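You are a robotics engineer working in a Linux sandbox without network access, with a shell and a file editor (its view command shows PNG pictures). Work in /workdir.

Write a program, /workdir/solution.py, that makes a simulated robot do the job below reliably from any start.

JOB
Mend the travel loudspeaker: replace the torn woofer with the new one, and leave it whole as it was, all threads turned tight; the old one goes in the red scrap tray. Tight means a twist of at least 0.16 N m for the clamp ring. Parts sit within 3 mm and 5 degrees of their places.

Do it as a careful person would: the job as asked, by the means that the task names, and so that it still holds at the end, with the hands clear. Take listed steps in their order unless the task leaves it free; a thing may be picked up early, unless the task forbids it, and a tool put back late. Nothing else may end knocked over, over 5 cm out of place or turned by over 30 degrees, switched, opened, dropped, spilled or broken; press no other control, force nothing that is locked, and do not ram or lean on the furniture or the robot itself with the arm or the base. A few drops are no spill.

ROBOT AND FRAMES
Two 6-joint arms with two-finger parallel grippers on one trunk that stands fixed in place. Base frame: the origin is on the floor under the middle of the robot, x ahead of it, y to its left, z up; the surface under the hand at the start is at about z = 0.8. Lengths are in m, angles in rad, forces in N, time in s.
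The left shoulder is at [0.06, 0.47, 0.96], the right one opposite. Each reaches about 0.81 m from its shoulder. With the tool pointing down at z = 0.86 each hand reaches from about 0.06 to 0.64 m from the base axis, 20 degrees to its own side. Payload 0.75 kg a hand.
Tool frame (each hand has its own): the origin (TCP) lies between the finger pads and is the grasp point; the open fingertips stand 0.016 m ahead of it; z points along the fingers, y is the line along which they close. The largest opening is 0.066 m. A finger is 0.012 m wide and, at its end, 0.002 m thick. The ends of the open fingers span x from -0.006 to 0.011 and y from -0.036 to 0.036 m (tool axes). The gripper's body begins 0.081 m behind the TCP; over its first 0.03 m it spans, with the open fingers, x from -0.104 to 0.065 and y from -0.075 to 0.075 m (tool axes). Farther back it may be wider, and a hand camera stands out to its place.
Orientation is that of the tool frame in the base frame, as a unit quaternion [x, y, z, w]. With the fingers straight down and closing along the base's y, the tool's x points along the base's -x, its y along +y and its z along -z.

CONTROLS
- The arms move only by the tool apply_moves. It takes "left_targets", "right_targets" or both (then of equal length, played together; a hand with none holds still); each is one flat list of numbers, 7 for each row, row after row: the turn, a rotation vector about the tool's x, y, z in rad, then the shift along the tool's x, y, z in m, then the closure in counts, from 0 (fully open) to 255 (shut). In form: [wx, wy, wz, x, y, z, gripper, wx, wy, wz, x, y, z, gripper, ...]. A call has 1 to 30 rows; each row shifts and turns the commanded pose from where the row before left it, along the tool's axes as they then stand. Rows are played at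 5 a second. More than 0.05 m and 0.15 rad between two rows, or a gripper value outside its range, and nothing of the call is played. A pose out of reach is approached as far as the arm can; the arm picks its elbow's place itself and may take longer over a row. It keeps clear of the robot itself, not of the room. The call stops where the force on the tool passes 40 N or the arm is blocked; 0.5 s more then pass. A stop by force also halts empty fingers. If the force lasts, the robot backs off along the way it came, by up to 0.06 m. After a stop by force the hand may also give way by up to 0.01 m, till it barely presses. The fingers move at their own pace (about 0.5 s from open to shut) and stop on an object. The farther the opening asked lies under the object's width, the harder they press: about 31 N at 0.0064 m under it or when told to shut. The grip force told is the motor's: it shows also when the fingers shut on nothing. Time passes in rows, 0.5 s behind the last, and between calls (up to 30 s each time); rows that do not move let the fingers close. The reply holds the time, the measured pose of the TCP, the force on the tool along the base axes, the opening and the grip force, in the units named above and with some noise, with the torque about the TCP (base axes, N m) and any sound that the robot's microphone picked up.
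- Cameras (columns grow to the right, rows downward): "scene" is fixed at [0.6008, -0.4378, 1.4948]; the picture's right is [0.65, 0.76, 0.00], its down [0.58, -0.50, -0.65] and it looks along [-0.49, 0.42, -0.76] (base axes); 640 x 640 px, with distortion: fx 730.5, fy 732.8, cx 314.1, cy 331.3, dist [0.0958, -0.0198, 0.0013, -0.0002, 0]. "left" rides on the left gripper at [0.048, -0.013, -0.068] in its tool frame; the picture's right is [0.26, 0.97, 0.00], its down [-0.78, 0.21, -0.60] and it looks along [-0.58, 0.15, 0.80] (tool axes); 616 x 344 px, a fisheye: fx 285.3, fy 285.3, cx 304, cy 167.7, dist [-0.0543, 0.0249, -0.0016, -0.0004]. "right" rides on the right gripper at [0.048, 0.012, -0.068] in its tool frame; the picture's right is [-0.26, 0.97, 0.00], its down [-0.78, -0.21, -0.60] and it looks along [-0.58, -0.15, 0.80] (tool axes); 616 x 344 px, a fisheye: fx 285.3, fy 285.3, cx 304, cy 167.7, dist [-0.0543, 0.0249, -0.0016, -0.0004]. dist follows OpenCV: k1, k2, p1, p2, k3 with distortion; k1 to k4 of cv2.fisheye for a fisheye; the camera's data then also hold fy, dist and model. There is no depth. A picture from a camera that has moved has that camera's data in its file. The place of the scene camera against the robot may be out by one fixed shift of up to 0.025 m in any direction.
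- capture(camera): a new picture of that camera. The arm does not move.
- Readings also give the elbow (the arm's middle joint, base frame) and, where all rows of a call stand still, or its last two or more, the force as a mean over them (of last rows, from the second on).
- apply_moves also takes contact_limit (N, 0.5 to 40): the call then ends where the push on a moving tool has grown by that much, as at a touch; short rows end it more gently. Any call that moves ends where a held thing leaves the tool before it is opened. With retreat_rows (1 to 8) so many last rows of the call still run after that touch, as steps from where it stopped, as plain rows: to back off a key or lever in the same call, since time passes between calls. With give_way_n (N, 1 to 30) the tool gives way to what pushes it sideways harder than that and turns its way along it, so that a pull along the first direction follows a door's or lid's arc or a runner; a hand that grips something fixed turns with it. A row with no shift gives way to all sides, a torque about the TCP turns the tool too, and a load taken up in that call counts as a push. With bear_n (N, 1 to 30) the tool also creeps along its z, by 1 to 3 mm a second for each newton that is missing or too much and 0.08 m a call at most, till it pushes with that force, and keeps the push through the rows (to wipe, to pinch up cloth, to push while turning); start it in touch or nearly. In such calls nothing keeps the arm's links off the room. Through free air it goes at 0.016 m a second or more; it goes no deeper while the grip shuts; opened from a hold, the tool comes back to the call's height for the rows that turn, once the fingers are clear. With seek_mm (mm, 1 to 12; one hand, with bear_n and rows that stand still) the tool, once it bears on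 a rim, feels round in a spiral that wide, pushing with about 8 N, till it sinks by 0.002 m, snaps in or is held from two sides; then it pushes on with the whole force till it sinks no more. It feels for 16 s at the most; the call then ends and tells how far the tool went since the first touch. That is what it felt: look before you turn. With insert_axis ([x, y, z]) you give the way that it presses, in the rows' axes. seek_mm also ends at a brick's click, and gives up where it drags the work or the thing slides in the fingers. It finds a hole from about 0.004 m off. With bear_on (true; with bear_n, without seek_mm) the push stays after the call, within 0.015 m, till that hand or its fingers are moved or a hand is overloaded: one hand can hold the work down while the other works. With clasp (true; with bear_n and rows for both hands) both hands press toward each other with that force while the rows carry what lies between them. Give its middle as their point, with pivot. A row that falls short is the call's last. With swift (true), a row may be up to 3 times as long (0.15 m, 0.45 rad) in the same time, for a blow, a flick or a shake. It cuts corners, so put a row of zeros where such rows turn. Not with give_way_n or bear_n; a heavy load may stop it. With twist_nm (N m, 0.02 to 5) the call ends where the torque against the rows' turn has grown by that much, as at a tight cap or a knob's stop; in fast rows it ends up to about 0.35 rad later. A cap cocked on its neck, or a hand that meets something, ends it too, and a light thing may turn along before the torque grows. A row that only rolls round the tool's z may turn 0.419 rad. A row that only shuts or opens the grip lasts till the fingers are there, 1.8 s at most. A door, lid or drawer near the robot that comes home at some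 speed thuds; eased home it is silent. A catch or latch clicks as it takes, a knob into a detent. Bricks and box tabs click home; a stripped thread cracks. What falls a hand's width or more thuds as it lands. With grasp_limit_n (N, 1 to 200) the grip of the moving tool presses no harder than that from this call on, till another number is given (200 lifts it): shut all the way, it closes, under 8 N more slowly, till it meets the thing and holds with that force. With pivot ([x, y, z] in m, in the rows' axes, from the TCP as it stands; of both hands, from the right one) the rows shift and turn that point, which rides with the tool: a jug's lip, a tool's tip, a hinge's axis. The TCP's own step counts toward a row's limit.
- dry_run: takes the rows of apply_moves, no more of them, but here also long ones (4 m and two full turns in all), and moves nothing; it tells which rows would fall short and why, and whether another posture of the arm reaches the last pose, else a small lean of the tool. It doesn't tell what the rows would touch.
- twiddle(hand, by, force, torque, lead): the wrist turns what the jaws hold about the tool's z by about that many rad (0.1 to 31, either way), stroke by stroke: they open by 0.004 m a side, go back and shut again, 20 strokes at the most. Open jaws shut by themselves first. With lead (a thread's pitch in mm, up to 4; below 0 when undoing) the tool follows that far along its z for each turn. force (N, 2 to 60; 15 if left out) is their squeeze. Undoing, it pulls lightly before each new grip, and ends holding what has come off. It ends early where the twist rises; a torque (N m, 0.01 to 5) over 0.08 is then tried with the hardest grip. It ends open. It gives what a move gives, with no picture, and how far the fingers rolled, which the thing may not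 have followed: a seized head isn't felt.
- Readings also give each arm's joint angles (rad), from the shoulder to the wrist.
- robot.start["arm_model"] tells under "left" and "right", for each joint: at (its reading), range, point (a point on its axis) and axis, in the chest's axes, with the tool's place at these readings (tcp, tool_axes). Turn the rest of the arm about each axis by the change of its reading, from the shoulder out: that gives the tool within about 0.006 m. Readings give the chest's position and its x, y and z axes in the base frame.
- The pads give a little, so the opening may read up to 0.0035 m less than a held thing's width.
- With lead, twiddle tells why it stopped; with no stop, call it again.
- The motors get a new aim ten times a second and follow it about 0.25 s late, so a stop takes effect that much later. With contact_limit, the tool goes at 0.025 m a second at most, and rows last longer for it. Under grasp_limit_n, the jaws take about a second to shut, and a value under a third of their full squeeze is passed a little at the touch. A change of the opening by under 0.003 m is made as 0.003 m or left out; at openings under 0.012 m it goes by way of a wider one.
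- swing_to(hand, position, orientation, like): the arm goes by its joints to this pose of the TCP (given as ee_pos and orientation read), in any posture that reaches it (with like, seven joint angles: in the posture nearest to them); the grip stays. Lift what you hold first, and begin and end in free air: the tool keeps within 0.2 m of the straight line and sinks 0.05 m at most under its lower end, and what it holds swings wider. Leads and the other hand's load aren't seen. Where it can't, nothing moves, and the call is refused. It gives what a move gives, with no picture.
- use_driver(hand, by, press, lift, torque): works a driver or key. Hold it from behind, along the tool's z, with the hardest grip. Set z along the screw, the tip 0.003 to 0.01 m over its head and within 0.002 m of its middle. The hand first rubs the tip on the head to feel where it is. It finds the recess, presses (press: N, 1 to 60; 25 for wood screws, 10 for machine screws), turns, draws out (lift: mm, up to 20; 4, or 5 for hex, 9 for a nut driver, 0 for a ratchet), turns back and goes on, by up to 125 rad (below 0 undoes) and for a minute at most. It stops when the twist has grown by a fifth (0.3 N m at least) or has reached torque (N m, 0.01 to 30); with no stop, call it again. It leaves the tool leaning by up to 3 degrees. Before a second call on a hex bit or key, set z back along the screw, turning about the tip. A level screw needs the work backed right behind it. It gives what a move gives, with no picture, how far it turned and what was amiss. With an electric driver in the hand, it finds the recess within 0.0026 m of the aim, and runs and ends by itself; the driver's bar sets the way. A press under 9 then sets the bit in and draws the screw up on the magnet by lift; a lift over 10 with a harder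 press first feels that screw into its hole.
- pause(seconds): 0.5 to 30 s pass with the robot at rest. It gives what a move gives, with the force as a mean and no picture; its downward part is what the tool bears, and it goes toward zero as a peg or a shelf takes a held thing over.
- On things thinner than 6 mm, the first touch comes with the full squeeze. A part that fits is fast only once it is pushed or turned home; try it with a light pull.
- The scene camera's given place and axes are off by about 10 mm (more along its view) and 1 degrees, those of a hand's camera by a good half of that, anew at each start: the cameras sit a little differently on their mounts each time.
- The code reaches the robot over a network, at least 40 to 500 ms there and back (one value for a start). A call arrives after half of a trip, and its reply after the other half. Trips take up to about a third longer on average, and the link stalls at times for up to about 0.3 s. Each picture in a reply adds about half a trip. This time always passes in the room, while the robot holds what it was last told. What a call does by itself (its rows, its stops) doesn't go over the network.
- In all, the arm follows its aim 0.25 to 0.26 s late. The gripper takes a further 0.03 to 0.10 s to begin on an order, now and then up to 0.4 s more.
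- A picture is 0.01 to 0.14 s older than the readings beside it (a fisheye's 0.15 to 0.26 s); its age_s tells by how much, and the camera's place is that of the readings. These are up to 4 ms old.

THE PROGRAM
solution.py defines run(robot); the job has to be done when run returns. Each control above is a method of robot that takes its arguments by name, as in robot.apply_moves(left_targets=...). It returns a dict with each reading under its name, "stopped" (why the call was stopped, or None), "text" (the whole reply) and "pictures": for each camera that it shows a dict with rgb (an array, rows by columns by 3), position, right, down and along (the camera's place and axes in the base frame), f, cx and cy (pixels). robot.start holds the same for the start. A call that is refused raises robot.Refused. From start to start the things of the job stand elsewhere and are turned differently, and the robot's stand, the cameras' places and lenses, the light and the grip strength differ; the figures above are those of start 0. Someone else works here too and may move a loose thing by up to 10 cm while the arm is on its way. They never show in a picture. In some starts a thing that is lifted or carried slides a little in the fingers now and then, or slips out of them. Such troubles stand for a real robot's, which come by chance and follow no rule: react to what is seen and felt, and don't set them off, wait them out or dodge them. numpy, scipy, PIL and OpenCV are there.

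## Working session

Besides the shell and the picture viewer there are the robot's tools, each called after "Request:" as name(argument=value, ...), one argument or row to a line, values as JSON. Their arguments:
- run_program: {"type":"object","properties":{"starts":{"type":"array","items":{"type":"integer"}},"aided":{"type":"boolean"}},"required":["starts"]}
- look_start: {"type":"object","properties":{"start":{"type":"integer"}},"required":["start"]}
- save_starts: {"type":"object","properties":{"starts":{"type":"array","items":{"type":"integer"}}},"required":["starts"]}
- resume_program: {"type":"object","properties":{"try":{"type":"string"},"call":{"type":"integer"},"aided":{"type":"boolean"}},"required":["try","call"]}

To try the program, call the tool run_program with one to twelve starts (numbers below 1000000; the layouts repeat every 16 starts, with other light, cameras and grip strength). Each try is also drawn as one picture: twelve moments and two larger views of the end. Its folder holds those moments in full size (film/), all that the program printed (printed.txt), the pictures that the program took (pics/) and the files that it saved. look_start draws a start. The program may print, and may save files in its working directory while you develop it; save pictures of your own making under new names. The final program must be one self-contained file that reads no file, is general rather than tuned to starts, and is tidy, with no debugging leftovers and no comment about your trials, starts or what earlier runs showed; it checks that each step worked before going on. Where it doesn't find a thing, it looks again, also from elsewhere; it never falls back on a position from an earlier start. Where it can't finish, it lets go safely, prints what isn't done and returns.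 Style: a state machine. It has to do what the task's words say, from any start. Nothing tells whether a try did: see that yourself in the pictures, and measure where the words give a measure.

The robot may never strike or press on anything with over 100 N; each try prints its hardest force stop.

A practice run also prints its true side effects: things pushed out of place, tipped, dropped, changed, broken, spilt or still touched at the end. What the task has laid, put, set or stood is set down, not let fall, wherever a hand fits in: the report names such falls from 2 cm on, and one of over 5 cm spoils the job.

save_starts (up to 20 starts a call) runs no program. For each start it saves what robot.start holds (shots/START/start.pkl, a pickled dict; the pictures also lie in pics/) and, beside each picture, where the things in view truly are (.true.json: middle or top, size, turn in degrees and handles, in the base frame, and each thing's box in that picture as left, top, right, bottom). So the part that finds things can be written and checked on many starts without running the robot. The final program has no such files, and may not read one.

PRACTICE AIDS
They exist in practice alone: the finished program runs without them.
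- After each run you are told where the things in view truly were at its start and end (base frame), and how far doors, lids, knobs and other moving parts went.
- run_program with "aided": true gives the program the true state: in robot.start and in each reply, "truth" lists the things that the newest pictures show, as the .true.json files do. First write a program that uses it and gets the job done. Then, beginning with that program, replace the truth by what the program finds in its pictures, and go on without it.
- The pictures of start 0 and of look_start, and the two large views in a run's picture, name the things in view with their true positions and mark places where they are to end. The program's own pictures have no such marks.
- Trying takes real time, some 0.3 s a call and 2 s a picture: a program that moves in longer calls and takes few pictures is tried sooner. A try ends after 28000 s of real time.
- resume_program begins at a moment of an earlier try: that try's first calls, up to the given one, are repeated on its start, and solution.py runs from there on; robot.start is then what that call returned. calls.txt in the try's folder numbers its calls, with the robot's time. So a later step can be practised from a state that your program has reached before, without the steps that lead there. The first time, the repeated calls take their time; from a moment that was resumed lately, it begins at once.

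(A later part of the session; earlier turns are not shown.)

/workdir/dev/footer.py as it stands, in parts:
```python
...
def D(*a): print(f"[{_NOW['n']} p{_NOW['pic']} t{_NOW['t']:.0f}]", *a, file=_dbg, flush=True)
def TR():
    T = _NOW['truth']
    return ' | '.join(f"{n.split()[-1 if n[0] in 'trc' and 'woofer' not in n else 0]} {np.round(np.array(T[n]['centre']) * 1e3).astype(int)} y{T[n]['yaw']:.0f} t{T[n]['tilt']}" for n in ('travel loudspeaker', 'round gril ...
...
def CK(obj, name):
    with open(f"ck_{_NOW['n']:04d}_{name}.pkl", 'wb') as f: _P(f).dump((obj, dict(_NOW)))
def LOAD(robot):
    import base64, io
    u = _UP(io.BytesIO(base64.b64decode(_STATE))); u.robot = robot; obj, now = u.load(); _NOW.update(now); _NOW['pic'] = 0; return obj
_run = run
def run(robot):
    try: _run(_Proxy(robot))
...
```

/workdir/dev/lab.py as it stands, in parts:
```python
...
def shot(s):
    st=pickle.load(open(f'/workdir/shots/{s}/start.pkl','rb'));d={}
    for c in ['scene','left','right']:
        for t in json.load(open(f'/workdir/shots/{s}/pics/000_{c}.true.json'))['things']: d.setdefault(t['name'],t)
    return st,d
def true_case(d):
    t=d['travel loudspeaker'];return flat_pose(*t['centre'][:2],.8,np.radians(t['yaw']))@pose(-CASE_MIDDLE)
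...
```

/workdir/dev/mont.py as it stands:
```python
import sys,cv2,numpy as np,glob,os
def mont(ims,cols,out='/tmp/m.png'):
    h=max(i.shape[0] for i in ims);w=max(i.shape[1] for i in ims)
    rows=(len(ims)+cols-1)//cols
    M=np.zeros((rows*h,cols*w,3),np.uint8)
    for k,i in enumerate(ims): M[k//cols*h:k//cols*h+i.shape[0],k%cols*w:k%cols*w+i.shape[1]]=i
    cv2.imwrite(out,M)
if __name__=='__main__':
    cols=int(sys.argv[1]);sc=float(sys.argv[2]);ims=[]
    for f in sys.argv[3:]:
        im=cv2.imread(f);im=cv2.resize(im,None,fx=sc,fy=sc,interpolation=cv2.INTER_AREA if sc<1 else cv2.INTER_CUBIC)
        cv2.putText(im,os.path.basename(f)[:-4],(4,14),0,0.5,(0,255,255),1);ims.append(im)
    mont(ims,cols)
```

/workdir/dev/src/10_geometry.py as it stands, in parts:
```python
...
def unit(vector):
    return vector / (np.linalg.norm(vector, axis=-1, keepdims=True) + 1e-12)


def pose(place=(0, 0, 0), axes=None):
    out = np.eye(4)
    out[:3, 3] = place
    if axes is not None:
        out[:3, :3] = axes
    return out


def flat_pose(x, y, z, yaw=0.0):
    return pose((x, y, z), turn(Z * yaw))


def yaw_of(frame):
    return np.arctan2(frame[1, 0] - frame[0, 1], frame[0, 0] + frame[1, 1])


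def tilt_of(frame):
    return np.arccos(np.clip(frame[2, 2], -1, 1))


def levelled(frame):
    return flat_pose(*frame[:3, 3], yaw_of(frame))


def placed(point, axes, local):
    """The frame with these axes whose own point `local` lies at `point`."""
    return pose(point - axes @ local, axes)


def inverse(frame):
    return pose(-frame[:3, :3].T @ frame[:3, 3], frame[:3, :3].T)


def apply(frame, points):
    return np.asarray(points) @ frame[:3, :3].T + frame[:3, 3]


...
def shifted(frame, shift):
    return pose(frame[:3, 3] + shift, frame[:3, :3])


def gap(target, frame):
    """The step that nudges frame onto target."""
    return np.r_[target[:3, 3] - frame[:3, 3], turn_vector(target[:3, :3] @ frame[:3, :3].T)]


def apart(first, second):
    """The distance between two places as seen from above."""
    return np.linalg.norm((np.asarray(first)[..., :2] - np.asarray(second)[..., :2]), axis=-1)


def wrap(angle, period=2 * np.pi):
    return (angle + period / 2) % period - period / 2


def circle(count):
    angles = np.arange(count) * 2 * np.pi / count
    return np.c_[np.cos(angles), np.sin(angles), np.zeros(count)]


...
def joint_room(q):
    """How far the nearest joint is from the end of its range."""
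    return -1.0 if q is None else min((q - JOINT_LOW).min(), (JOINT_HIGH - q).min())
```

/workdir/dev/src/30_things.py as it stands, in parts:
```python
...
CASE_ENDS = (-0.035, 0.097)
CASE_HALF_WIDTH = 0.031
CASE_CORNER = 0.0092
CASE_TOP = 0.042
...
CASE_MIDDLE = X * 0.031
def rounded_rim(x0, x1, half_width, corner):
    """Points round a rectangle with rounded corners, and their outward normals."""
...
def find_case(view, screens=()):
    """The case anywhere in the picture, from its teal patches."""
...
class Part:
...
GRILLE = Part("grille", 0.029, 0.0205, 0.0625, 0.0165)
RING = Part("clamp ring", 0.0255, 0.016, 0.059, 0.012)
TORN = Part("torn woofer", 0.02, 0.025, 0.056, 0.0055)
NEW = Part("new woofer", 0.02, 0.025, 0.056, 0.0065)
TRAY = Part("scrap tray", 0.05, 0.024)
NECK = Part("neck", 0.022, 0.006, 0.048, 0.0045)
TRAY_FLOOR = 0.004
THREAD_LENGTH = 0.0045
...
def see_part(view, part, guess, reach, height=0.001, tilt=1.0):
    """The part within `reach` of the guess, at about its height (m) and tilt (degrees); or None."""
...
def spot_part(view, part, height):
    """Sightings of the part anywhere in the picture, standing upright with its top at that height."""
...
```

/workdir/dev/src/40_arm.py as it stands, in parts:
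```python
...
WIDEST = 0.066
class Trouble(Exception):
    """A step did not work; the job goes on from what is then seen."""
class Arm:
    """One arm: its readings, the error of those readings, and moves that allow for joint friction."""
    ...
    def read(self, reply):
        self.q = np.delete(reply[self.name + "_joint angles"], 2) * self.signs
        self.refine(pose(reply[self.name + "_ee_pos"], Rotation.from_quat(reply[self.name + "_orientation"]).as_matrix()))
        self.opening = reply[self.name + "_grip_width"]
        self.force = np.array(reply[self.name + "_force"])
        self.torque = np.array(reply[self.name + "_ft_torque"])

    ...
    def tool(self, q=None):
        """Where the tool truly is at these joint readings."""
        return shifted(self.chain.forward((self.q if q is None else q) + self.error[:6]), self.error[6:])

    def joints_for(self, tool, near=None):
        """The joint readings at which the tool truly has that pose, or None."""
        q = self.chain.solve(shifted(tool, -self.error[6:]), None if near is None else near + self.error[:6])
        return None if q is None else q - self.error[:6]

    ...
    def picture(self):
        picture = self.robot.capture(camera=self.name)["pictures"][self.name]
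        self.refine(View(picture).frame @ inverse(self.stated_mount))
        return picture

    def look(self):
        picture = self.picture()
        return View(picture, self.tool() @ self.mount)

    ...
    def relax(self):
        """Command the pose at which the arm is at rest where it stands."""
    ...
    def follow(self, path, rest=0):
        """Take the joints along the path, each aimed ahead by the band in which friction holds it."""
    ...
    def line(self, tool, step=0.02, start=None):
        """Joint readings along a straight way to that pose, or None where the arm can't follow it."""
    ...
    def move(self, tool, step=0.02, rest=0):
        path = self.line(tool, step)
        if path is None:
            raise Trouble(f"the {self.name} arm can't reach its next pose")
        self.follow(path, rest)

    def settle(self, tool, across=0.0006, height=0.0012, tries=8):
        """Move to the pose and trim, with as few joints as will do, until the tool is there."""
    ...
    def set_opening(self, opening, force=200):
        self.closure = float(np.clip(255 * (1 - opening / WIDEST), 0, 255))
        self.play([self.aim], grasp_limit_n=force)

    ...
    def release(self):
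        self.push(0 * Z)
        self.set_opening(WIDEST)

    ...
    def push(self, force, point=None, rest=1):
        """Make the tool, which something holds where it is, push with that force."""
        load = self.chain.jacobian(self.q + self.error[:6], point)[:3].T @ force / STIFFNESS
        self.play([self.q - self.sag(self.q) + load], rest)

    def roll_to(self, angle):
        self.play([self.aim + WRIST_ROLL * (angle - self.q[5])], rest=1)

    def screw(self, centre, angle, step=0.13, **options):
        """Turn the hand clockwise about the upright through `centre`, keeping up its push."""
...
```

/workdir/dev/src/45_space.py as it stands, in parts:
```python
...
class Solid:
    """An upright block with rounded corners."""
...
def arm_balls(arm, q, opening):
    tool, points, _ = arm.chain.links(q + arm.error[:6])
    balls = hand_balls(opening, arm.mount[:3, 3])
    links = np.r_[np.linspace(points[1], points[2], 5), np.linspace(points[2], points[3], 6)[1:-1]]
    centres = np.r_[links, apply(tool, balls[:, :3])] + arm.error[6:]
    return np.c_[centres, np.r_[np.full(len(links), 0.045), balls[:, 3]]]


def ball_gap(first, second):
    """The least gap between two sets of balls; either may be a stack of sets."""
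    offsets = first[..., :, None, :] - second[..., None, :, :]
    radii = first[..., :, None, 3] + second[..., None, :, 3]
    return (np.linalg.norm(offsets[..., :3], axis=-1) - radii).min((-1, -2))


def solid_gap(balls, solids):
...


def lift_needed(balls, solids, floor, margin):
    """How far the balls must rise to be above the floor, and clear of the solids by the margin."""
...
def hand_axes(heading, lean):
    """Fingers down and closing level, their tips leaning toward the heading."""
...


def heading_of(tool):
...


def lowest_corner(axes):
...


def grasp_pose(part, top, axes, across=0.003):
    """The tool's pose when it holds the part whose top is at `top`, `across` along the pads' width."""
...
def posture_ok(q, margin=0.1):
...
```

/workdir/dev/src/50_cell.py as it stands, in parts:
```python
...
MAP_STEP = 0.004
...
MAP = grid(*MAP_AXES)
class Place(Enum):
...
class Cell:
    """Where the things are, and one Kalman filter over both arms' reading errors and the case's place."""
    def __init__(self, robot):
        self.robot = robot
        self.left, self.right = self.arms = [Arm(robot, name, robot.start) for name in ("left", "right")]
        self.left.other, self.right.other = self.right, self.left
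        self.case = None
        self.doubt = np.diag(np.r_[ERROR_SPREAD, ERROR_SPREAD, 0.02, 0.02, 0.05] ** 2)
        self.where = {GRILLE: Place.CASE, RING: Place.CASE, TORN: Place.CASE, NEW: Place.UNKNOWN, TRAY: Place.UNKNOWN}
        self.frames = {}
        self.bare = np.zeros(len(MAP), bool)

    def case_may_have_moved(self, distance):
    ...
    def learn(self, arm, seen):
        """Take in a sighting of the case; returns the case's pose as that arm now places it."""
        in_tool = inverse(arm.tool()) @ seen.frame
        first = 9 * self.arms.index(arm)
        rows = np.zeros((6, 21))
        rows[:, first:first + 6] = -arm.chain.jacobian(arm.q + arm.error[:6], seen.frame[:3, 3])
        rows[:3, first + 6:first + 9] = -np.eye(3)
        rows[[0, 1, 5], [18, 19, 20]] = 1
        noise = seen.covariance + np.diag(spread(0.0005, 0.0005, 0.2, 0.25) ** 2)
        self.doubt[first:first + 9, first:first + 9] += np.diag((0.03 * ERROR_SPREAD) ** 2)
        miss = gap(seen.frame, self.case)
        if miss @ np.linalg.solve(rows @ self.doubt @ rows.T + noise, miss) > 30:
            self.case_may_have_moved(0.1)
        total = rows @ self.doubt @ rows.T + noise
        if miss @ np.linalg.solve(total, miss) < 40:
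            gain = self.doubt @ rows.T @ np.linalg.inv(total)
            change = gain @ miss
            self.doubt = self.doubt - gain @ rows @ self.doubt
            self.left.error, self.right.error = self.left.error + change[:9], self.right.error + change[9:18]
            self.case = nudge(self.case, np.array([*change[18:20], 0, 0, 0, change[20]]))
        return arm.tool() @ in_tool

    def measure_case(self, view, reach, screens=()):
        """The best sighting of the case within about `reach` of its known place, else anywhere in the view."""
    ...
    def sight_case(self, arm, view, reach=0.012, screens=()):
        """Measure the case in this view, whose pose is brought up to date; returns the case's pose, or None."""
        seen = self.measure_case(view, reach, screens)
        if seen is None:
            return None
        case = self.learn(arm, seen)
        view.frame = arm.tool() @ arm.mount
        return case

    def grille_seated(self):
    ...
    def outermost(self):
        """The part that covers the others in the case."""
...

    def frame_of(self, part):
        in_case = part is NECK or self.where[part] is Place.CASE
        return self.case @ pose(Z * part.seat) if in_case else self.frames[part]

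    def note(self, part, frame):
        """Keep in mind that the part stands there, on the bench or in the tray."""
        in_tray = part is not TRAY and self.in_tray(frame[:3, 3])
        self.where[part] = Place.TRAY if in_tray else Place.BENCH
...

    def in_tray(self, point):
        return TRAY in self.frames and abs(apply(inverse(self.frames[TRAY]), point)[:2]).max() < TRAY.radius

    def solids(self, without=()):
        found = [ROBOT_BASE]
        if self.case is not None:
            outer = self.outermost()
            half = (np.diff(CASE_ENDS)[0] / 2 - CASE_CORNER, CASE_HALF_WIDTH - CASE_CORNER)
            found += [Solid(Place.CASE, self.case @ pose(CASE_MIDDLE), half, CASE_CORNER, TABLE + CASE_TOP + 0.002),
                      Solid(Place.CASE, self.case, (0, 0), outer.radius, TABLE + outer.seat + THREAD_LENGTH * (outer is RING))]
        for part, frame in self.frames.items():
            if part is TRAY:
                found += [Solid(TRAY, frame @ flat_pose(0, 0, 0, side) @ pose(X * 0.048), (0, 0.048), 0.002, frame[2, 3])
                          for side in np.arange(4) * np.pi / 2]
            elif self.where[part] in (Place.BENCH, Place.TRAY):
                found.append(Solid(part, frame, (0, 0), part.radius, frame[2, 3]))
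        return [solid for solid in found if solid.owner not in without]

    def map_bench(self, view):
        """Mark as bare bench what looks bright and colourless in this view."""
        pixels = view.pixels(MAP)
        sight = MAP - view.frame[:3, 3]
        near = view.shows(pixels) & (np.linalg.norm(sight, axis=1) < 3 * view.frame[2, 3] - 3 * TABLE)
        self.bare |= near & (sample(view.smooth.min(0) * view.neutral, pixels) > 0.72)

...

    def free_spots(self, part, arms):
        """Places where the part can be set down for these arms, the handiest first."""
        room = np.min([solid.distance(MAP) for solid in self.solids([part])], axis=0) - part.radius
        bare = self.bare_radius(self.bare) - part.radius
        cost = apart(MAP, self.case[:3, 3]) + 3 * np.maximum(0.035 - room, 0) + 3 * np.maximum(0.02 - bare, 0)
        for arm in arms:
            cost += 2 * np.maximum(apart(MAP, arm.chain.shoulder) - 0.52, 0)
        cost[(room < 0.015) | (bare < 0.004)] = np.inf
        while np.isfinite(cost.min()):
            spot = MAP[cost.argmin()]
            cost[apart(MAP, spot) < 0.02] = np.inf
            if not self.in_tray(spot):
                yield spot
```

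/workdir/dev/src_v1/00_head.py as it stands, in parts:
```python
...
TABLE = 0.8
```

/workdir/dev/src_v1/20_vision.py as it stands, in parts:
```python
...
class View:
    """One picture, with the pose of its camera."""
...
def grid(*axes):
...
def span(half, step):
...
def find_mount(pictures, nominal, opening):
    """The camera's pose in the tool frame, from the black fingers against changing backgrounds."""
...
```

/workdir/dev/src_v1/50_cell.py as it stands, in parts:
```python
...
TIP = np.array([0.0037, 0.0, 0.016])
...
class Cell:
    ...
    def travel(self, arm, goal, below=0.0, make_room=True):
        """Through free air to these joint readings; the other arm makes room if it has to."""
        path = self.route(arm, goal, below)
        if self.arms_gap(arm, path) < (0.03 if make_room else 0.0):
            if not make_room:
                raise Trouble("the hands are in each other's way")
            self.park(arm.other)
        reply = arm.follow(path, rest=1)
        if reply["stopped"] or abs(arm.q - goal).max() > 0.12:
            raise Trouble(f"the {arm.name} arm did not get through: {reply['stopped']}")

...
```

```bash
cd /workdir; python3 - <<'E'
exec(open('dev/lab.py').read())
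seen={}
for s in range(16):
    st,d=shot(s); c=true_case(d)
    for n,t in d.items():
        if 'centre' in t and n not in ('travel loudspeaker','new woofer','clamp ring','round grille','torn woofer','scrap tray','red scrap tray'):
            p=np.array(t['centre']); 
            seen.setdefault(n,[]).append((round(float(apart(p,c[:3,3])),2),round(p[0],2),round(p[1],2),[round(x,3) for x in t['size']]))
for n,l in seen.items():
    m=min(l)
    if m[0]<0.5: print(n,len(l),m)
st,d=shot(15); print(list(d))
E
```

```text
index card 14 (0.18, np.float64(0.64), np.float64(0.22), [0.127, 0.076, 0.002])
screw tray 8 (0.3, np.float64(0.55), np.float64(-0.46), [0.14, 0.1, 0.009])
fault note 11 (0.27, np.float64(0.71), np.float64(0.12), [0.05, 0.05, 0.0])
rubber stamp 8 (0.35, np.float64(0.7), np.float64(0.24), [0.056, 0.027, 0.066])
bottom cover 12 (0.24, np.float64(0.6), np.float64(-0.15), [0.362, 0.239, 0.003])
right-channel speaker 3 (0.37, np.float64(0.65), np.float64(-0.34), [0.188, 0.072, 0.011])
battery link 4 (0.34, np.float64(0.57), np.float64(-0.49), [0.021, 0.008, 0.002])
ink pad 3 (0.42, np.float64(0.75), np.float64(0.3), [0.084, 0.056, 0.011])
port board 1 (0.49, np.float64(0.68), np.float64(-0.49), [0.037, 0.086, 0.006])
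five point driver 1 (0.47, np.float64(0.78), np.float64(-0.33), [0.014, 0.014, 0.135])
['travel loudspeaker', 'new woofer', 'clamp ring', 'round grille', 'torn woofer', 'red scrap tray', 'screw tray', 'battery link']
```

```bash
cd /workdir; python3 - <<'E'
import re
p='dev/src/30_things.py'; s=open(p).read()
s=s.replace('''TRAY = Part("scrap tray", 0.05, 0.024)
''','''TRAY = Part("scrap tray", 0.05, 0.024)
SPEAKER = Part("loudspeaker", 0.066, CASE_TOP)
''')
open(p,'w').write(s)
p='dev/src/50_cell.py'; s=open(p).read()
s=s.replace('''        self.left, self.right = self.arms = [Arm(robot, name, robot.start) for name in ("left", "right")]''','''        self.left, self.right = self.hands = [Hand(self, name) for name in ("left", "right")]''')
s=s.replace("self.arms.index","self.hands.index")
s=s.replace('''        self.where = {GRILLE: Place.CASE, RING: Place.CASE, TORN: Place.CASE, NEW: Place.UNKNOWN, TRAY: Place.UNKNOWN}
''','''        self.where = dict.fromkeys((SPEAKER, NEW, TRAY), Place.UNKNOWN) | dict.fromkeys((GRILLE, RING, TORN), Place.CASE)
''')
s=s.replace('''            found += [Solid(Place.CASE, self.case @ pose(CASE_MIDDLE)''','''            found += [Solid(SPEAKER, self.case @ pose(CASE_MIDDLE)''')
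s=s.replace('''Solid(Place.CASE, self.case, (0, 0)''','''Solid(SPEAKER, self.case, (0, 0)''')
s=s.replace('''        """Measure the case in this view, whose pose is brought up to date; returns the case's pose, or None."""
        seen = self.measure_case(view, reach, screens)
        if seen is None:
            return None
        case = self.learn(arm, seen)
        view.frame = arm.tool() @ arm.mount
        return case
''','''        """The case's pose as measured in this view, whose own pose is brought up to date."""
        seen = self.measure_case(view, reach, screens)
        if seen is None:
            self.lose(SPEAKER)
        neck = self.learn(arm, seen) @ pose(Z * NECK.seat)
        view.frame = arm.tool() @ arm.mount
        return levelled(neck) @ pose(-Z * NECK.seat)

    def scene(self):
        """A view from the scene camera, set right by the case where that shows in it."""
        view = View(self.robot.capture(camera="scene")["pictures"]["scene"])
        seen = find_case(view) if self.where[SPEAKER] is Place.BENCH else None
        if seen and np.linalg.norm(gap(self.case, seen.frame)[:3]) < 0.06:
            view.frame = shifted(view.frame, gap(self.case, seen.frame)[:3])
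        return view

    def lose(self, part):
        self.where[part] = Place.UNKNOWN
        raise Trouble(f"the {part.name} is not where it was")
''')
s=s.replace('''    def frame_of(self, part):
        in_case = part is NECK or self.where[part] is Place.CASE
        return self.case @ pose(Z * part.seat) if in_case else self.frames[part]

    def note(self, part, frame):
        """Keep in mind that the part stands there, on the bench or in the tray."""
''','''    def seat(self, part):
        return self.case @ pose(Z * part.seat)

    def frame_of(self, part):
        """Where the part was last known to be, or None."""
        if part is SPEAKER:
            return self.case
        return self.seat(part) if part is NECK or self.where[part] is Place.CASE else self.frames.get(part)

    def note(self, part, frame):
        """Keep in mind that the part stands there, on the bench or in the tray."""
        if part is SPEAKER:
            self.where[part], self.case = Place.BENCH, flat_pose(*frame[:2, 3], TABLE, yaw_of(frame))
            self.case_may_have_moved(0.02)
            return
''')
s=s.replace('''            if part is TRAY:
                found +=''','''            if part is TRAY and self.where[part] is Place.BENCH:
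                found +=''')
s=s.replace('''    def map_bench(self, view):''','''    def obstacles(self, part, frame):
        """What a hand has to keep clear of, when it holds the part there."""
        return self.solids([part, SPEAKER] if apart(frame[:3, 3], self.case[:3, 3]) < 0.02 else [part])

    def map_bench(self, view):''')
s=s.replace('''    def free_spots(self, part, arms):
        """Places where the part can be set down for these arms, the handiest first."""''','''    def free_spots(self, part, hands):
        """Places where the part can be set down for these hands, the handiest first."""''')
s=s.replace('''        for arm in arms:
            cost += 2 * np.maximum(apart(MAP, arm.chain.shoulder) - 0.52, 0)''','''        for hand in hands:
            cost += 2 * np.maximum(hand.stretch(MAP) - 0.53, 0)''')
s=s.replace("yield spot","yield pose(spot + Z * part.height)")
open(p,'w').write(s)
E
cat > dev/src/60_hands.py <<'E'


# ---------------------------------------------------------------- the hands among the things

PARKED = np.array([0.0, -0.35, 2.0, 0.0, 1.3, 0.0])
FREE_HEIGHT = TABLE + 0.085         # an empty hand travels above everything on the near part of the bench
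CARRY_HEIGHT = TABLE + 0.035        # a part is carried low, and raised only over what is in its way
LEANS = np.radians([0, -10, 10, -20, 20, -30, 30])
FULL_LEANS = np.radians([0, -15, 15, -30, 30, -45, 45])


@dataclass
class Stance:
    """A pose that a hand can take up, and how awkward it is."""
    hand: "Hand"
    tool: np.ndarray
    q: np.ndarray
    balls: np.ndarray
    cost: float


def easiest(stances):
    return min(filter(None, stances), key=lambda stance: stance.cost, default=None)


def turns_of(frame, count=12):
    return [frame @ flat_pose(0, 0, 0, 2 * np.pi * index / count) for index in range(count)]


class Hand(Arm):
    """An arm that finds its way among the things, and takes and places them by sight."""

    def __init__(self, cell, name):
        super().__init__(cell.robot, name, cell.robot.start)
        self.cell = cell
        self.part = None
        self.held = None        # the held part's frame in the tool's

    def stretch(self, point):
        return apart(point, self.chain.shoulder)

    def load(self, q=None):
        return self.tool(q) @ self.held

    # ------------------------------------------------ choosing poses

    def stance(self, tool, solids, opening=WIDEST):
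        q = self.joints_for(tool)
        if not (posture_ok(q) and posture_ok(self.joints_for(shifted(tool, Z * 0.035)))):
            return None
        balls = arm_balls(self, q, opening)
        room = solid_gap(balls, solids)
        slant = np.arccos(-tool[2, :3] @ unit(TIP - self.mount[:3, 3]))
        cost = (np.arccos(-tool[2, 2]) ** 2 + 0.3 * slant ** 2 + 0.1 * abs(q[3]) + 0.01 * q[5] ** 2
                + 25 * max(0.0, 0.015 - room) + max(0.0, 0.9 - q[2]) + max(0.0, 0.6 - q[4]))
        return Stance(self, tool, q, balls, cost) if room > 0.002 else None

    def grasps(self, part, frame, leans):
        solids = self.cell.obstacles(part, frame)
        found = [self.stance(grasp_pose(part, frame[:3, 3], hand_axes(*angles)), solids) for angles in grid(HEADINGS, leans)]
        return sorted(filter(None, found), key=lambda stance: stance.cost)

    def presses(self, spot, leans, solids):
        """Stances with the shut fingertips on the spot."""
        axes = [hand_axes(*angles) for angles in grid(HEADINGS, leans)]
        return list(filter(None, [self.stance(placed(spot, each, lowest_corner(each)), solids, 0.0) for each in axes]))

    def placing(self, part, held, targets, start):
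        """The easiest stance with the part, held like that, at one of the targets; the grille rather at the first."""
        solids = self.cell.obstacles(part, targets[0])
        found = [self.stance(target @ inverse(held), solids) for target in targets]
        for index, stance in enumerate(found):
            if stance:
                stance.cost += 0.03 * abs(stance.q[5] - start[5]) + 0.5 * (part is GRILLE and index > 0)
        return easiest(found)

    # ------------------------------------------------ getting about

    def balls(self, q):
        balls = arm_balls(self, q, self.opening)
        if self.part:
            foot = circle(8) * (self.part.radius - 0.006) - Z * (self.part.height - 0.006)
            balls = np.r_[balls, np.c_[apply(self.load(q), foot), np.full(8, 0.006)]]
        return balls

    def raised(self, q, lift):
        return q - np.eye(6)[1] * lift / max(0.15, self.stretch(self.tool(q)[:3, 3]))

    def route(self, waypoints):
        """A way through the joints, raised at the shoulder over whatever lies on it."""
        path, solids = [self.q], self.cell.solids()
        for goal in waypoints:
            distance = np.linalg.norm(gap(self.tool(goal), self.tool(path[-1]))[:3])
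            count = int(max((abs(goal - path[-1]) / [1, 1, 1, 1, 1, 1.2]).max() / 0.1, distance / 0.025)) + 1
            path += list(np.linspace(path[-1], goal, count + 1)[1:])
        path = np.array(path)
        high = path.copy()
        for _ in range(2):
            floor = CARRY_HEIGHT if self.part else FREE_HEIGHT
            high = np.array([self.raised(q, lift_needed(self.balls(q), solids, floor, 0.012)) for q in high])
        high[:, 1] = path[:, 1] - ndimage.maximum_filter1d(path[:, 1] - high[:, 1], 3)
        return [*high, path[-1]]

    def gap_to_other(self, path):
        return ball_gap(np.array([self.balls(q) for q in path]), self.other.balls(self.other.q)).min()

    def travel(self, goal):
        """Through free air to these joint readings, drawn in on the way where the other hand is near."""
        if goal is None or joint_room(goal) < 0.02:
            raise Trouble(f"the {self.name} arm can't reach its next pose")
        start_in, goal_in = (q + (PARKED - q) * [0, 0.45, 0.45, 0, 0, 0] for q in (self.q, goal))
        best = (0.004, None)
        for detour in ([], [goal_in], [start_in], [start_in, goal_in]):
            path = self.route(detour + [goal])
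            if self.gap_to_other(path) > best[0] + 0.002:
                best = (self.gap_to_other(path), path)
            if best[0] > 0.03:
                break
        if best[1] is None:
            raise Trouble("the hands are in each other's way")
        self.follow(best[1], rest=1)

    def hover(self, tool, height):
        self.travel(self.joints_for(shifted(tool, Z * height)))

    def rise(self, height=0.03):
        """Straight up; where the arm is too stretched for that, by the shoulder alone."""
        self.follow(self.line(shifted(self.tool(), Z * height), 0.005) or [self.raised(self.q, height)], rest=1)

    def park(self):
        goal = np.r_[PARKED[:5], np.clip(self.q[5], -1.5, 1.5)]
        if abs(self.q - goal).max() > 0.1:
            self.travel(goal)

    # ------------------------------------------------ looking

    def viewpoints(self, point, distance):
        """Joint readings at which the camera sees the point past the fingertips, each with the view's slant."""
        camera = self.mount[:3, 3]
        sight = unit(TIP + X * 0.008 - camera)
        for angles in grid(HEADINGS, FULL_LEANS):
            axes = hand_axes(*angles)
            q = self.joints_for(placed(point, axes, camera + sight * distance))
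            if posture_ok(q, 0.15) and not lift_needed(self.balls(q), [], FREE_HEIGHT, 0.0):
                yield q, np.arccos(-(axes @ sight)[2])

    def go_to_view(self, point, distance, unlike=()):
        """Bring the camera near the point, in a posture that differs from those in `unlike`; False if out of reach."""
        def cost(choice):
            q, slant = choice
            same = sum(max(0.0, 1 - np.linalg.norm((q - used) * [1, 1, 1, 1.2, 1.2, 0.6])) for used in unlike)
            return slant ** 2 + 0.25 * abs(q - self.q).max() + 0.1 * abs(q[3]) + 3 * same

        for farther in (1.0, 1.25, 1.6, 2.0):
            choices = list(self.viewpoints(point, distance * farther))
            if choices:
                self.other.park()
                self.travel(min(choices, key=cost)[0])
                return True
        return False

    def check_load(self, view):
        """Make sure that the part is still held, and measure how it now sits in the fingers."""
        if not self.holds(self.part):
            raise Trouble(f"the {self.part.name} has slipped from the fingers")
        seen = see_part(view, self.part, self.load(), 0.008, 0.002, 3)
        if seen:
            askew = tilt_of(seen.frame) > np.radians(1.5 if self.part is GRILLE else 4)
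            self.held = inverse(self.tool()) @ (seen.frame if askew else levelled(seen.frame))

    def screens(self):
        return [(self.load(), self.part.radius + 0.002, -self.part.height - 0.001, 0.001)] if self.part else []

    def sight_case(self, reach=0.012):
        """Look at the case, and at what the hand holds; returns the case's pose and the view."""
        view = self.look()
        if self.part:
            self.check_load(view)
        return self.cell.sight_case(self, view, reach, self.screens()), view

    def sight(self, part, reach, view=None):
        """The pose of a part that stands on the bench or in the tray, or sits in the case."""
        cell = self.cell
        if cell.where[part] is Place.CASE:
            case, view = self.sight_case(reach)
            seat = case @ pose(Z * part.seat)
            seen = None if part is TORN else see_part(view, part, seat, 0.008, 0.003, 3)
            return levelled(seen.frame) if seen else seat
        view, known = view or self.look(), cell.frames[part]
        seen = see_part(view, part, known, reach, 0.002, 2) or next(iter(spot_part(view, part, known[2, 3])), None)
        if not seen:
            cell.lose(part)
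        cell.note(part, seen.frame)
        return levelled(seen.frame)

    # ------------------------------------------------ taking and placing

    def reach_for(self, part, stance):
        """Bring the open fingers round the part; returns its pose."""
        known, axes = self.cell.frame_of(part), stance.tool[:3, :3]
        self.hover(stance.tool, part.grip + 0.025)
        frame = self.sight(part, 0.03)
        if apart(frame[:3, 3], known[:3, 3]) > 0.02:
            raise Trouble(f"the {part.name} stands elsewhere than planned for")
        self.move(shifted(grasp_pose(part, frame[:3, 3], axes), Z * (part.grip + 0.007)), rest=1)
        above, frame = frame, self.sight(part, 0.01)
        if apart(frame[:3, 3], above[:3, 3]) > 0.008:
            raise Trouble(f"the {part.name} has moved")
        self.settle(grasp_pose(part, frame[:3, 3], axes), 0.001)
        return frame

    def clasp(self, part):
        self.grip()
        if not self.holds(part):
            raise Trouble(f"the fingers have not closed on the {part.name}")

    def take_up(self, part, held):
        self.part, self.held = part, held
        self.cell.where[part] = Place.HAND

    def pick(self, part, stance):
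        self.other.park()
        frame = self.reach_for(part, stance)
        self.clasp(part)
        self.take_up(part, inverse(self.tool()) @ frame)
        self.rise()
        self.check_load(self.look())

    def holding_at(self, frame, height=0.0):
        """The tool's pose at which the held part is that much above the frame."""
        return shifted(frame, Z * height) @ inverse(self.held)

    def bring_over(self, targets, height):
        """Carry the part above the easiest of the targets, which is returned."""
        stance = self.placing(self.part, self.held, targets, self.q)
        if stance is None:
            raise Trouble(f"the {self.name} arm can't bring the {self.part.name} to its place")
        self.hover(stance.tool, height)
        return stance.tool @ self.held

    def lower(self, frame):
        """Lower the part to the frame, and on until it bears on something."""
        self.settle(self.holding_at(frame, 0.005), 0.001, 0.002, tries=4)
        for depth in (0.006, 0.011, 0.016):
            self.move(self.holding_at(frame, -depth), step=0.003, rest=1)
            if self.load()[2, 3] > frame[2, 3] - depth + 0.0035:
                return

    def let_go(self):
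        part, frame = self.part, self.load()
        self.release()
        self.part = None
        self.cell.note(part, frame)

    def put_down(self, hands, suits=lambda spot: True):
        """Set the held part down on a bare spot of the bench that is handy for these hands."""
        part, cell = self.part, self.cell
        for spot in cell.free_spots(part, hands):
            if self.placing(part, self.held, turns_of(spot), self.q) and suits(spot):
                target = self.bring_over(turns_of(spot), CARRY_HEIGHT - TABLE)
                view = self.look()
                self.check_load(view)
                cell.notice(view)
                if min(solid.distance(spot[:3, 3]) for solid in cell.solids()) < part.radius + 0.008:
                    raise Trouble(f"the spot for the {part.name} is taken")
                self.lower(target)
                self.let_go()
                self.rise()
                return
        raise Trouble(f"there is no room to set the {part.name} down")
E
python3 - <<'E'
p='/workdir/dev/src/50_cell.py'; s=open(p).read()
s=s.replace('''    def in_tray(self, point):''','''    def notice(self, view):
        """Bring the places of the tray and the new woofer up to date, where they stand in this view."""
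        for part in (TRAY, NEW):
            if self.where[part] in (Place.BENCH, Place.UNKNOWN):
                for seen in spot_part(view, part, TABLE + part.height)[:1]:
                    self.note(part, seen.frame)

    def in_tray(self, point):''')
open(p,'w').write(s)
E
cat > dev/src/70_repair.py <<'E'


# ---------------------------------------------------------------- planning

UPRIGHT_REACH = 0.568       # from the shoulder, with the fingers straight down
LEANING_REACH = 0.71
LABEL_SPOTS = [np.array([x, 0.004, CASE_TOP]) for x in (0.043, 0.053)]


def plan_move(cell, part, source, targets):
    """The easiest stance for taking the part from which it can be brought to one of the targets, or None."""
    plans = []
    for hand in cell.hands:
        for lean in LEANS:
            for take in hand.grasps(part, source, [lean])[:5]:
                give = hand.placing(part, inverse(take.tool) @ source, targets, take.q)
                if give:
                    take.cost += give.cost
                    plans.append(take)
    return easiest(plans)


def plan_pull(cell):
    """Stances for one hand round the grille and the other on the label, and the spot on the label."""
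    plans = []
    grille = Solid(GRILLE, cell.case, (0, 0), GRILLE.radius, TABLE + GRILLE.seat)
    for puller in cell.hands:
        grips = puller.grasps(GRILLE, cell.seat(GRILLE), FULL_LEANS)
        for spot in LABEL_SPOTS:
            holds = puller.other.presses(apply(cell.case, spot), FULL_LEANS, cell.solids([SPEAKER]) + [grille])
            for grip in grips if holds else ():
                gaps = ball_gap(grip.balls, np.array([hold.balls for hold in holds]))
                costs = [0.5 * hold.cost for hold in holds] + 60 * np.maximum(0.022 - gaps, 0) + 20 * spot[0]
                if gaps[costs.argmin()] > 0.012:
                    plans.append((grip.cost + costs.min(), grip, holds[costs.argmin()], spot))
    return min(plans, key=lambda plan: plan[0])[1:] if plans else None


def overreach(cell, places):
    """By how much the arms would fall short of their work, were the case's axis at each of these places."""
    short = np.min([hand.stretch(places) for hand in cell.hands], axis=0) - UPRIGHT_REACH
    if cell.grille_seated():
        label = places + cell.case[:3, :3] @ LABEL_SPOTS[0]
        both = [np.maximum(hand.stretch(places), hand.other.stretch(label)) for hand in cell.hands]
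        short = np.maximum(short, np.min(both, axis=0) - LEANING_REACH)
    return short


def plan_slide(cell, spare):
    """The least shift of the case over bare bench that brings it within reach."""
    shifts = grid(span(0.1, MAP_STEP), span(0.1, MAP_STEP), [0.0])
    shifts = shifts[overreach(cell, cell.case[:3, 3] + shifts) < -spare]
    rim = apply(cell.case, rounded_rim(*CASE_ENDS, CASE_HALF_WIDTH, CASE_CORNER)[0][::4])
    room = np.min([solid.distance(rim + shifts[:, None]) for solid in cell.solids([SPEAKER])], axis=(0, 2))
    return shifts[(np.linalg.norm(shifts, axis=1) + 5 * np.maximum(0.015 - room, 0)).argmin()]


# ---------------------------------------------------------------- the job

STROKE = 2.8                # the wrist rolls this far to either side in a stroke
RING_TURNS = 3.3            # the ring is free after so many turns
RING_PRESS = 9.0            # N; keeps the case from turning with the ring
RING_TWIST = 0.26           # N m
SWEEP = grid([0.3, 0.5], [-0.3, -0.1, 0.1, 0.3], [TABLE])


class State(Enum):
    SEARCH = "find a thing"
    CALIBRATE = "calibrate the arms"
    PUT_DOWN = "set down what a hand holds"
    SLIDE = "slide the speaker within reach"
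    PULL_GRILLE = "pull the grille off"
    UNSCREW = "unscrew the clamp ring"
    SCRAP = "put the torn woofer in the scrap tray"
    INSERT = "put the new woofer in"
    SEAT_RING = "set the clamp ring on its thread"
    TIGHTEN = "turn the clamp ring tight"
    FIT_GRILLE = "set the grille on"
    PRESS_GRILLE = "press the grille home"
    SLIDE_BACK = "slide the speaker back"
    CHECK = "check the work"
    DONE = "done"


class Repair:
    """The state machine. Each state does one step and checks it; the next state follows from where the things are."""

    def __init__(self, robot):
        self.robot = robot
        self.cell = Cell(robot)
        self.hands = self.cell.hands
        self.done = set()
        self.home = None
        self.spare = 0.0
        self.turned = 0.0

    def next_state(self):
        cell, where = self.cell, self.cell.where
        torn_in = where[TORN] is Place.CASE
        rules = [(State.PUT_DOWN, any(hand.part for hand in self.hands)),
                 (State.SEARCH, where[SPEAKER] is Place.UNKNOWN),
                 (State.CALIBRATE, State.CALIBRATE not in self.done),
                 (State.SEARCH, Place.UNKNOWN in where.values()),
                 (State.SLIDE, State.PRESS_GRILLE not in self.done and cell.case is not None
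                  and overreach(cell, cell.case[:3, 3]) > 0.008 - self.spare),
                 (State.PULL_GRILLE, torn_in and where[GRILLE] is Place.CASE),
                 (State.UNSCREW, torn_in and where[RING] is Place.CASE),
                 (State.SCRAP, where[TORN] is not Place.TRAY),
                 (State.INSERT, State.INSERT not in self.done),
                 (State.SEAT_RING, State.SEAT_RING not in self.done),
                 (State.TIGHTEN, State.TIGHTEN not in self.done),
                 (State.FIT_GRILLE, State.FIT_GRILLE not in self.done),
                 (State.PRESS_GRILLE, State.PRESS_GRILLE not in self.done),
                 (State.SLIDE_BACK, self.home is not None and apart(self.home[:3, 3], cell.case[:3, 3]) > 0.03),
                 (State.CHECK, State.CHECK not in self.done)]
        return next((state for state, due in rules if due), State.DONE)

    def run(self):
        visits = Counter()
        for hand in self.hands:
            hand.relax()
        while (state := self.next_state()) is not State.DONE:
            visits[state] += 1
            if visits[state] > 10:
                print(f"Not finished: could not {state.value}.")
                return
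            self.step(state)
        print("The loudspeaker is mended.")

    def step(self, state):
        try:
            getattr(self, state.name.lower())()
        except (Trouble, self.robot.Refused) as trouble:
            print(f"{state.value}: {trouble}")
            self.recover()

    def recover(self):
        """Bring both hands clear, keeping only what they carry."""
        for hand in self.hands:
            try:
                hand.relax()
                if hand.part and not hand.holds(hand.part):
                    part = hand.part
                    hand.let_go()
                    self.cell.where[part] = Place.UNKNOWN
                elif not hand.part and hand.opening > 0.01:
                    hand.set_opening(WIDEST)
                if lift_needed(hand.balls(hand.q), self.cell.solids(), TABLE + 0.02, 0.008):
                    hand.rise()
                if not hand.part:
                    hand.set_opening(WIDEST)
            except (Trouble, self.robot.Refused) as trouble:
                print(f"while drawing back: {trouble}")
        self.cell.case_may_have_moved(0.01)

    def nearest(self, point):
        return min(self.hands, key=lambda hand: hand.stretch(point))

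    # ------------------------------------------------ finding things

    def search_views(self, part):
        last = self.cell.frame_of(part)
        if last is None:
            yield self.cell.scene()
        elif self.nearest(last[:3, 3]).go_to_view(last[:3, 3], 0.24):
            yield self.nearest(last[:3, 3]).look()
        for hand in self.hands:
            hand.park()
        yield self.cell.scene()
        for point in SWEEP:
            if self.nearest(point).go_to_view(point, 0.28):
                yield self.nearest(point).look()

    def search(self):
        part = next(part for part, place in self.cell.where.items() if place is Place.UNKNOWN)
        for view in self.search_views(part):
            found = [find_case(view)] if part is SPEAKER else spot_part(view, part, TABLE + part.height)
            for seen in filter(None, found):
                self.cell.note(part, seen.frame)
                return
        raise Trouble(f"the {part.name} is nowhere to be seen")

    def calibrate(self):
        """Each hand finds its camera's place from its fingers, and its reading errors from views of the case."""
        cell = self.cell
        for hand in self.hands:
            pictures, postures = [self.robot.start["pictures"][hand.name]], []
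            for distance in (0.22, 0.19, 0.17, 0.2, 0.24, 0.18):
                if not hand.go_to_view(apply(cell.case, CASE_MIDDLE + Z * CASE_TOP), distance, postures):
                    break
                postures.append(hand.q.copy())
                pictures.append(hand.picture())
                mount = find_mount(pictures, hand.stated_mount, hand.opening)
                if mount is not None:
                    hand.mount = mount
                    view = View(pictures[-1], hand.tool() @ hand.mount)
                    cell.sight_case(hand, view, 0.02 if hand.sightings else 0.045)
                    cell.map_bench(view)
                    cell.notice(view)
                if hand.sightings >= 3:
                    break
        if not all(hand.sightings for hand in self.hands):
            raise Trouble("a hand has not seen both its fingers and the case")
        self.home = cell.case
        self.done.add(State.CALIBRATE)

    # ------------------------------------------------ moving things

    def put_down(self):
        for hand in self.hands:
            if hand.part:
                hand.other.park()
                hand.put_down([hand])

    def fetch(self, part, targets):
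        """Pick the part up for these targets; where no hand reaches both ends, it is handed over by way of the bench."""
        cell = self.cell
        stance = plan_move(cell, part, cell.frame_of(part), targets)
        if stance is None:
            stance = easiest(grasp for hand in self.hands for grasp in hand.grasps(part, cell.frame_of(part), LEANS))
            if stance is None:
                raise Trouble(f"the {part.name} is out of reach")
            stance.hand.pick(part, stance)
            stance.hand.put_down(self.hands, lambda spot: plan_move(cell, part, spot, targets))
            return self.fetch(part, targets)
        stance.hand.pick(part, stance)
        return stance.hand

    def aim_at_case(self, hand, targets, height):
        """Bring the held part that much over its seat, by sight; returns the seat's pose."""
        yaw = yaw_of(hand.bring_over(targets, height + 0.008))
        seat = self.cell.seat(hand.part)
        for reach in (0.03, 0.012):
            known, seat = seat, hand.sight_case(reach)[0] @ pose(Z * hand.part.seat)
            if apart(known[:3, 3], seat[:3, 3]) > reach:
                raise Trouble("the speaker has moved")
            seat = flat_pose(*seat[:3, 3], yaw)
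            hand.settle(hand.holding_at(seat, height), 0.001, 0.002, tries=4)
        return seat

    def drag_case(self, shift):
        cell, part = self.cell, self.cell.outermost()
        stance = easiest(grasp for hand in self.hands for grasp in hand.grasps(part, cell.frame_of(part), LEANS)
                         if posture_ok(hand.joints_for(shifted(grasp.tool, shift))))
        if stance is None:
            raise Trouble("no hand can slide the speaker")
        hand, goal = stance.hand, cell.case[:3, 3] + shift
        hand.other.park()
        hand.reach_for(part, stance)
        hand.clasp(part)
        held = inverse(hand.tool()) @ cell.case
        try:
            hand.move(shifted(hand.tool(), (goal - cell.case[:3, 3]) * (1 + 0.003 / np.linalg.norm(shift))), 0.005, rest=1)
        finally:
            cell.note(SPEAKER, hand.tool() @ held)
        hand.release()
        hand.rise()
        hand.sight_case()

    def slide(self):
        self.drag_case(plan_slide(self.cell, self.spare))

    def slide_back(self):
        shift = self.home[:3, 3] - self.cell.case[:3, 3]
        self.drag_case(shift)

    # ------------------------------------------------ taking the speaker apart

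    def pull_grille(self):
        cell = self.cell
        plan = plan_pull(cell)
        if plan is None:
            self.spare += 0.015
            raise Trouble("the hands can't both reach the speaker")
        grip, hold, spot = plan
        puller, holder = grip.hand, hold.hand
        puller.park()
        known, axes = cell.case, hold.tool[:3, :3]
        holder.hover(hold.tool, 0.04)
        case, _ = holder.sight_case(0.03)
        if apart(case[:3, 3], known[:3, 3]) > 0.01:
            raise Trouble("the speaker has moved")
        holder.set_opening(0.0)
        holder.touch(placed(apply(case, spot), axes, lowest_corner(axes)))
        holder.push(-Z * 22)
        frame = puller.reach_for(GRILLE, grip)
        puller.clasp(GRILLE)
        start, puller.heard = puller.tool(), ""
        for force in range(8, 36, 4):
            puller.push(Z * force, frame[:3, 3])
            if "pop" in puller.heard or puller.tool()[2, 3] > start[2, 3] + 0.012:
                break
        if "pop" not in puller.heard:
            raise Trouble("the grille has not come off")
        puller.take_up(GRILLE, inverse(start) @ frame)
        puller.move(shifted(start, Z * 0.032), 0.005, rest=1)
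        holder.rise()
        holder.park()
        holder.set_opening(WIDEST)
        puller.sight_case()
        puller.put_down([puller, self.nearest(cell.case[:3, 3])])

    def grip_ring(self, worker, roll):
        """Take the ring squarely, with the wrist at that roll, and bear down on it; returns its pose."""
        if worker.holds(RING):
            worker.release()
            worker.roll_to(roll)
        else:
            worker.other.park()
            for height, reach in ((RING.grip + 0.022, 0.03), (RING.grip + 0.008, 0.012)):
                q = worker.joints_for(shifted(grasp_pose(RING, self.cell.seat(RING)[:3, 3], hand_axes(0, 0), 0.0), Z * height))
                worker.travel(None if q is None else np.r_[q[:5], roll])
                known = self.cell.case
                if apart(worker.sight_case(reach)[0][:3, 3], known[:3, 3]) > reach:
                    raise Trouble("the speaker has moved")
        self.cell.case_may_have_moved(0.003)
        ring = worker.sight(RING, 0.015)
        worker.settle(grasp_pose(RING, ring[:3, 3], hand_axes(heading_of(worker.tool()), 0), 0.0))
        worker.clasp(RING)
        worker.push(-Z * RING_PRESS)
        return worker.sight(RING, 0.012)

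    def unscrew(self):
        cell = self.cell
        worker = self.nearest(cell.case[:3, 3])
        while self.turned < 2 * np.pi * (RING_TURNS + 2):
            ring = self.grip_ring(worker, STROKE)
            stroke = np.clip(2 * np.pi * RING_TURNS - self.turned, 2.2, 2 * STROKE)
            if self.turned < 0.3:
                before = yaw_of(cell.case)
                worker.screw(ring[:3, 3], -0.45, 0.04)
                cell.case_may_have_moved(0.03)
                case, _ = worker.sight_case(0.03)
                self.turned += 0.45 + wrap(before - yaw_of(case))
                stroke -= 0.45
                if self.turned < 0.3:
                    raise Trouble("the case turns with the ring")
            worker.screw(ring[:3, 3], -stroke)
            self.turned += stroke
            if self.turned > 2 * np.pi * RING_TURNS - 0.1 and self.lift_ring(worker):
                worker.put_down([worker])
                return
        raise Trouble("the ring does not come free")

    def lift_ring(self, worker):
        """Lift the ring off its thread; if the case comes along, set it back."""
        ring, start = worker.sight(RING, 0.012), worker.tool()
        worker.move(shifted(start, Z * 0.012), 0.002, rest=1)
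        ring = worker.tool() @ inverse(start) @ ring
        seen = self.cell.measure_case(worker.look(), 0.012, [(ring, RING.radius + 0.002, -RING.height, 0.0)])
        if not seen or (inverse(seen.frame) @ ring)[2, 3] < RING.seat + THREAD_LENGTH + 0.004:
            worker.move(start, 0.002, rest=1)
            return False
        worker.take_up(RING, inverse(worker.tool()) @ ring)
        worker.rise(0.018)
        worker.sight_case()
        return True

    def scrap(self):
        cell = self.cell
        floor = pose(Z * (TRAY_FLOOR + TORN.height - TRAY.height))
        hand = self.fetch(TORN, turns_of(cell.frames[TRAY] @ floor))
        for _ in range(3):
            known = cell.frames[TRAY]
            yaw = yaw_of(hand.bring_over(turns_of(known @ floor), 0.035))
            view = hand.look()
            hand.check_load(view)
            tray = hand.sight(TRAY, 0.03, view)
            if apart(tray[:3, 3], known[:3, 3]) < 0.015:
                hand.lower(flat_pose(*(tray @ floor)[:3, 3], yaw))
                hand.let_go()
                hand.rise()
                hand.sight(TORN, 0.015)
                return
        raise Trouble("the tray keeps moving")

    # ------------------------------------------------ putting it together

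    def check_seat(self, hand, part, low, high, offset, tilt):
        """Measure the part against the case: its height over its seat and its offset (m), and its tilt (degrees)."""
        case, view = hand.sight_case()
        seat = case @ pose(Z * part.seat)
        seen = see_part(view, part, shifted(seat, Z * (low + high) / 2), 0.01, 0.003, 5)
        if not seen:
            self.cell.lose(part)
        miss = inverse(seat) @ seen.frame
        if not (low < miss[2, 3] < high and np.hypot(*miss[:2, 3]) < offset and tilt_of(miss) < np.radians(tilt)):
            raise Trouble(f"the {part.name} does not sit right")

    def insert(self):
        targets = turns_of(self.cell.seat(NEW))
        hand = self.fetch(NEW, targets)
        hand.lower(self.aim_at_case(hand, targets, 0.023))
        hand.let_go()
        self.cell.where[NEW] = Place.CASE
        hand.rise(0.015)
        self.check_seat(hand, NEW, -0.003, 0.0025, 0.003, 7)
        self.done.add(State.INSERT)

    def seat_ring(self):
        """The ring is let go just over the neck, so that it finds the start of the thread by itself."""
        targets = turns_of(self.cell.seat(RING))
        hand = self.fetch(RING, targets)
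        seat = self.aim_at_case(hand, targets, THREAD_LENGTH + 0.02)
        hand.settle(hand.holding_at(seat, THREAD_LENGTH + 0.009), 0.0007, 0.0015, tries=5)
        hand.set_opening(WIDEST)
        hand.part, self.cell.where[RING] = None, Place.CASE
        hand.rise(0.008)
        self.cell.case_may_have_moved(0.003)
        self.check_seat(hand, RING, -0.001, THREAD_LENGTH + 0.002, 0.002, 5)
        self.done.add(State.SEAT_RING)

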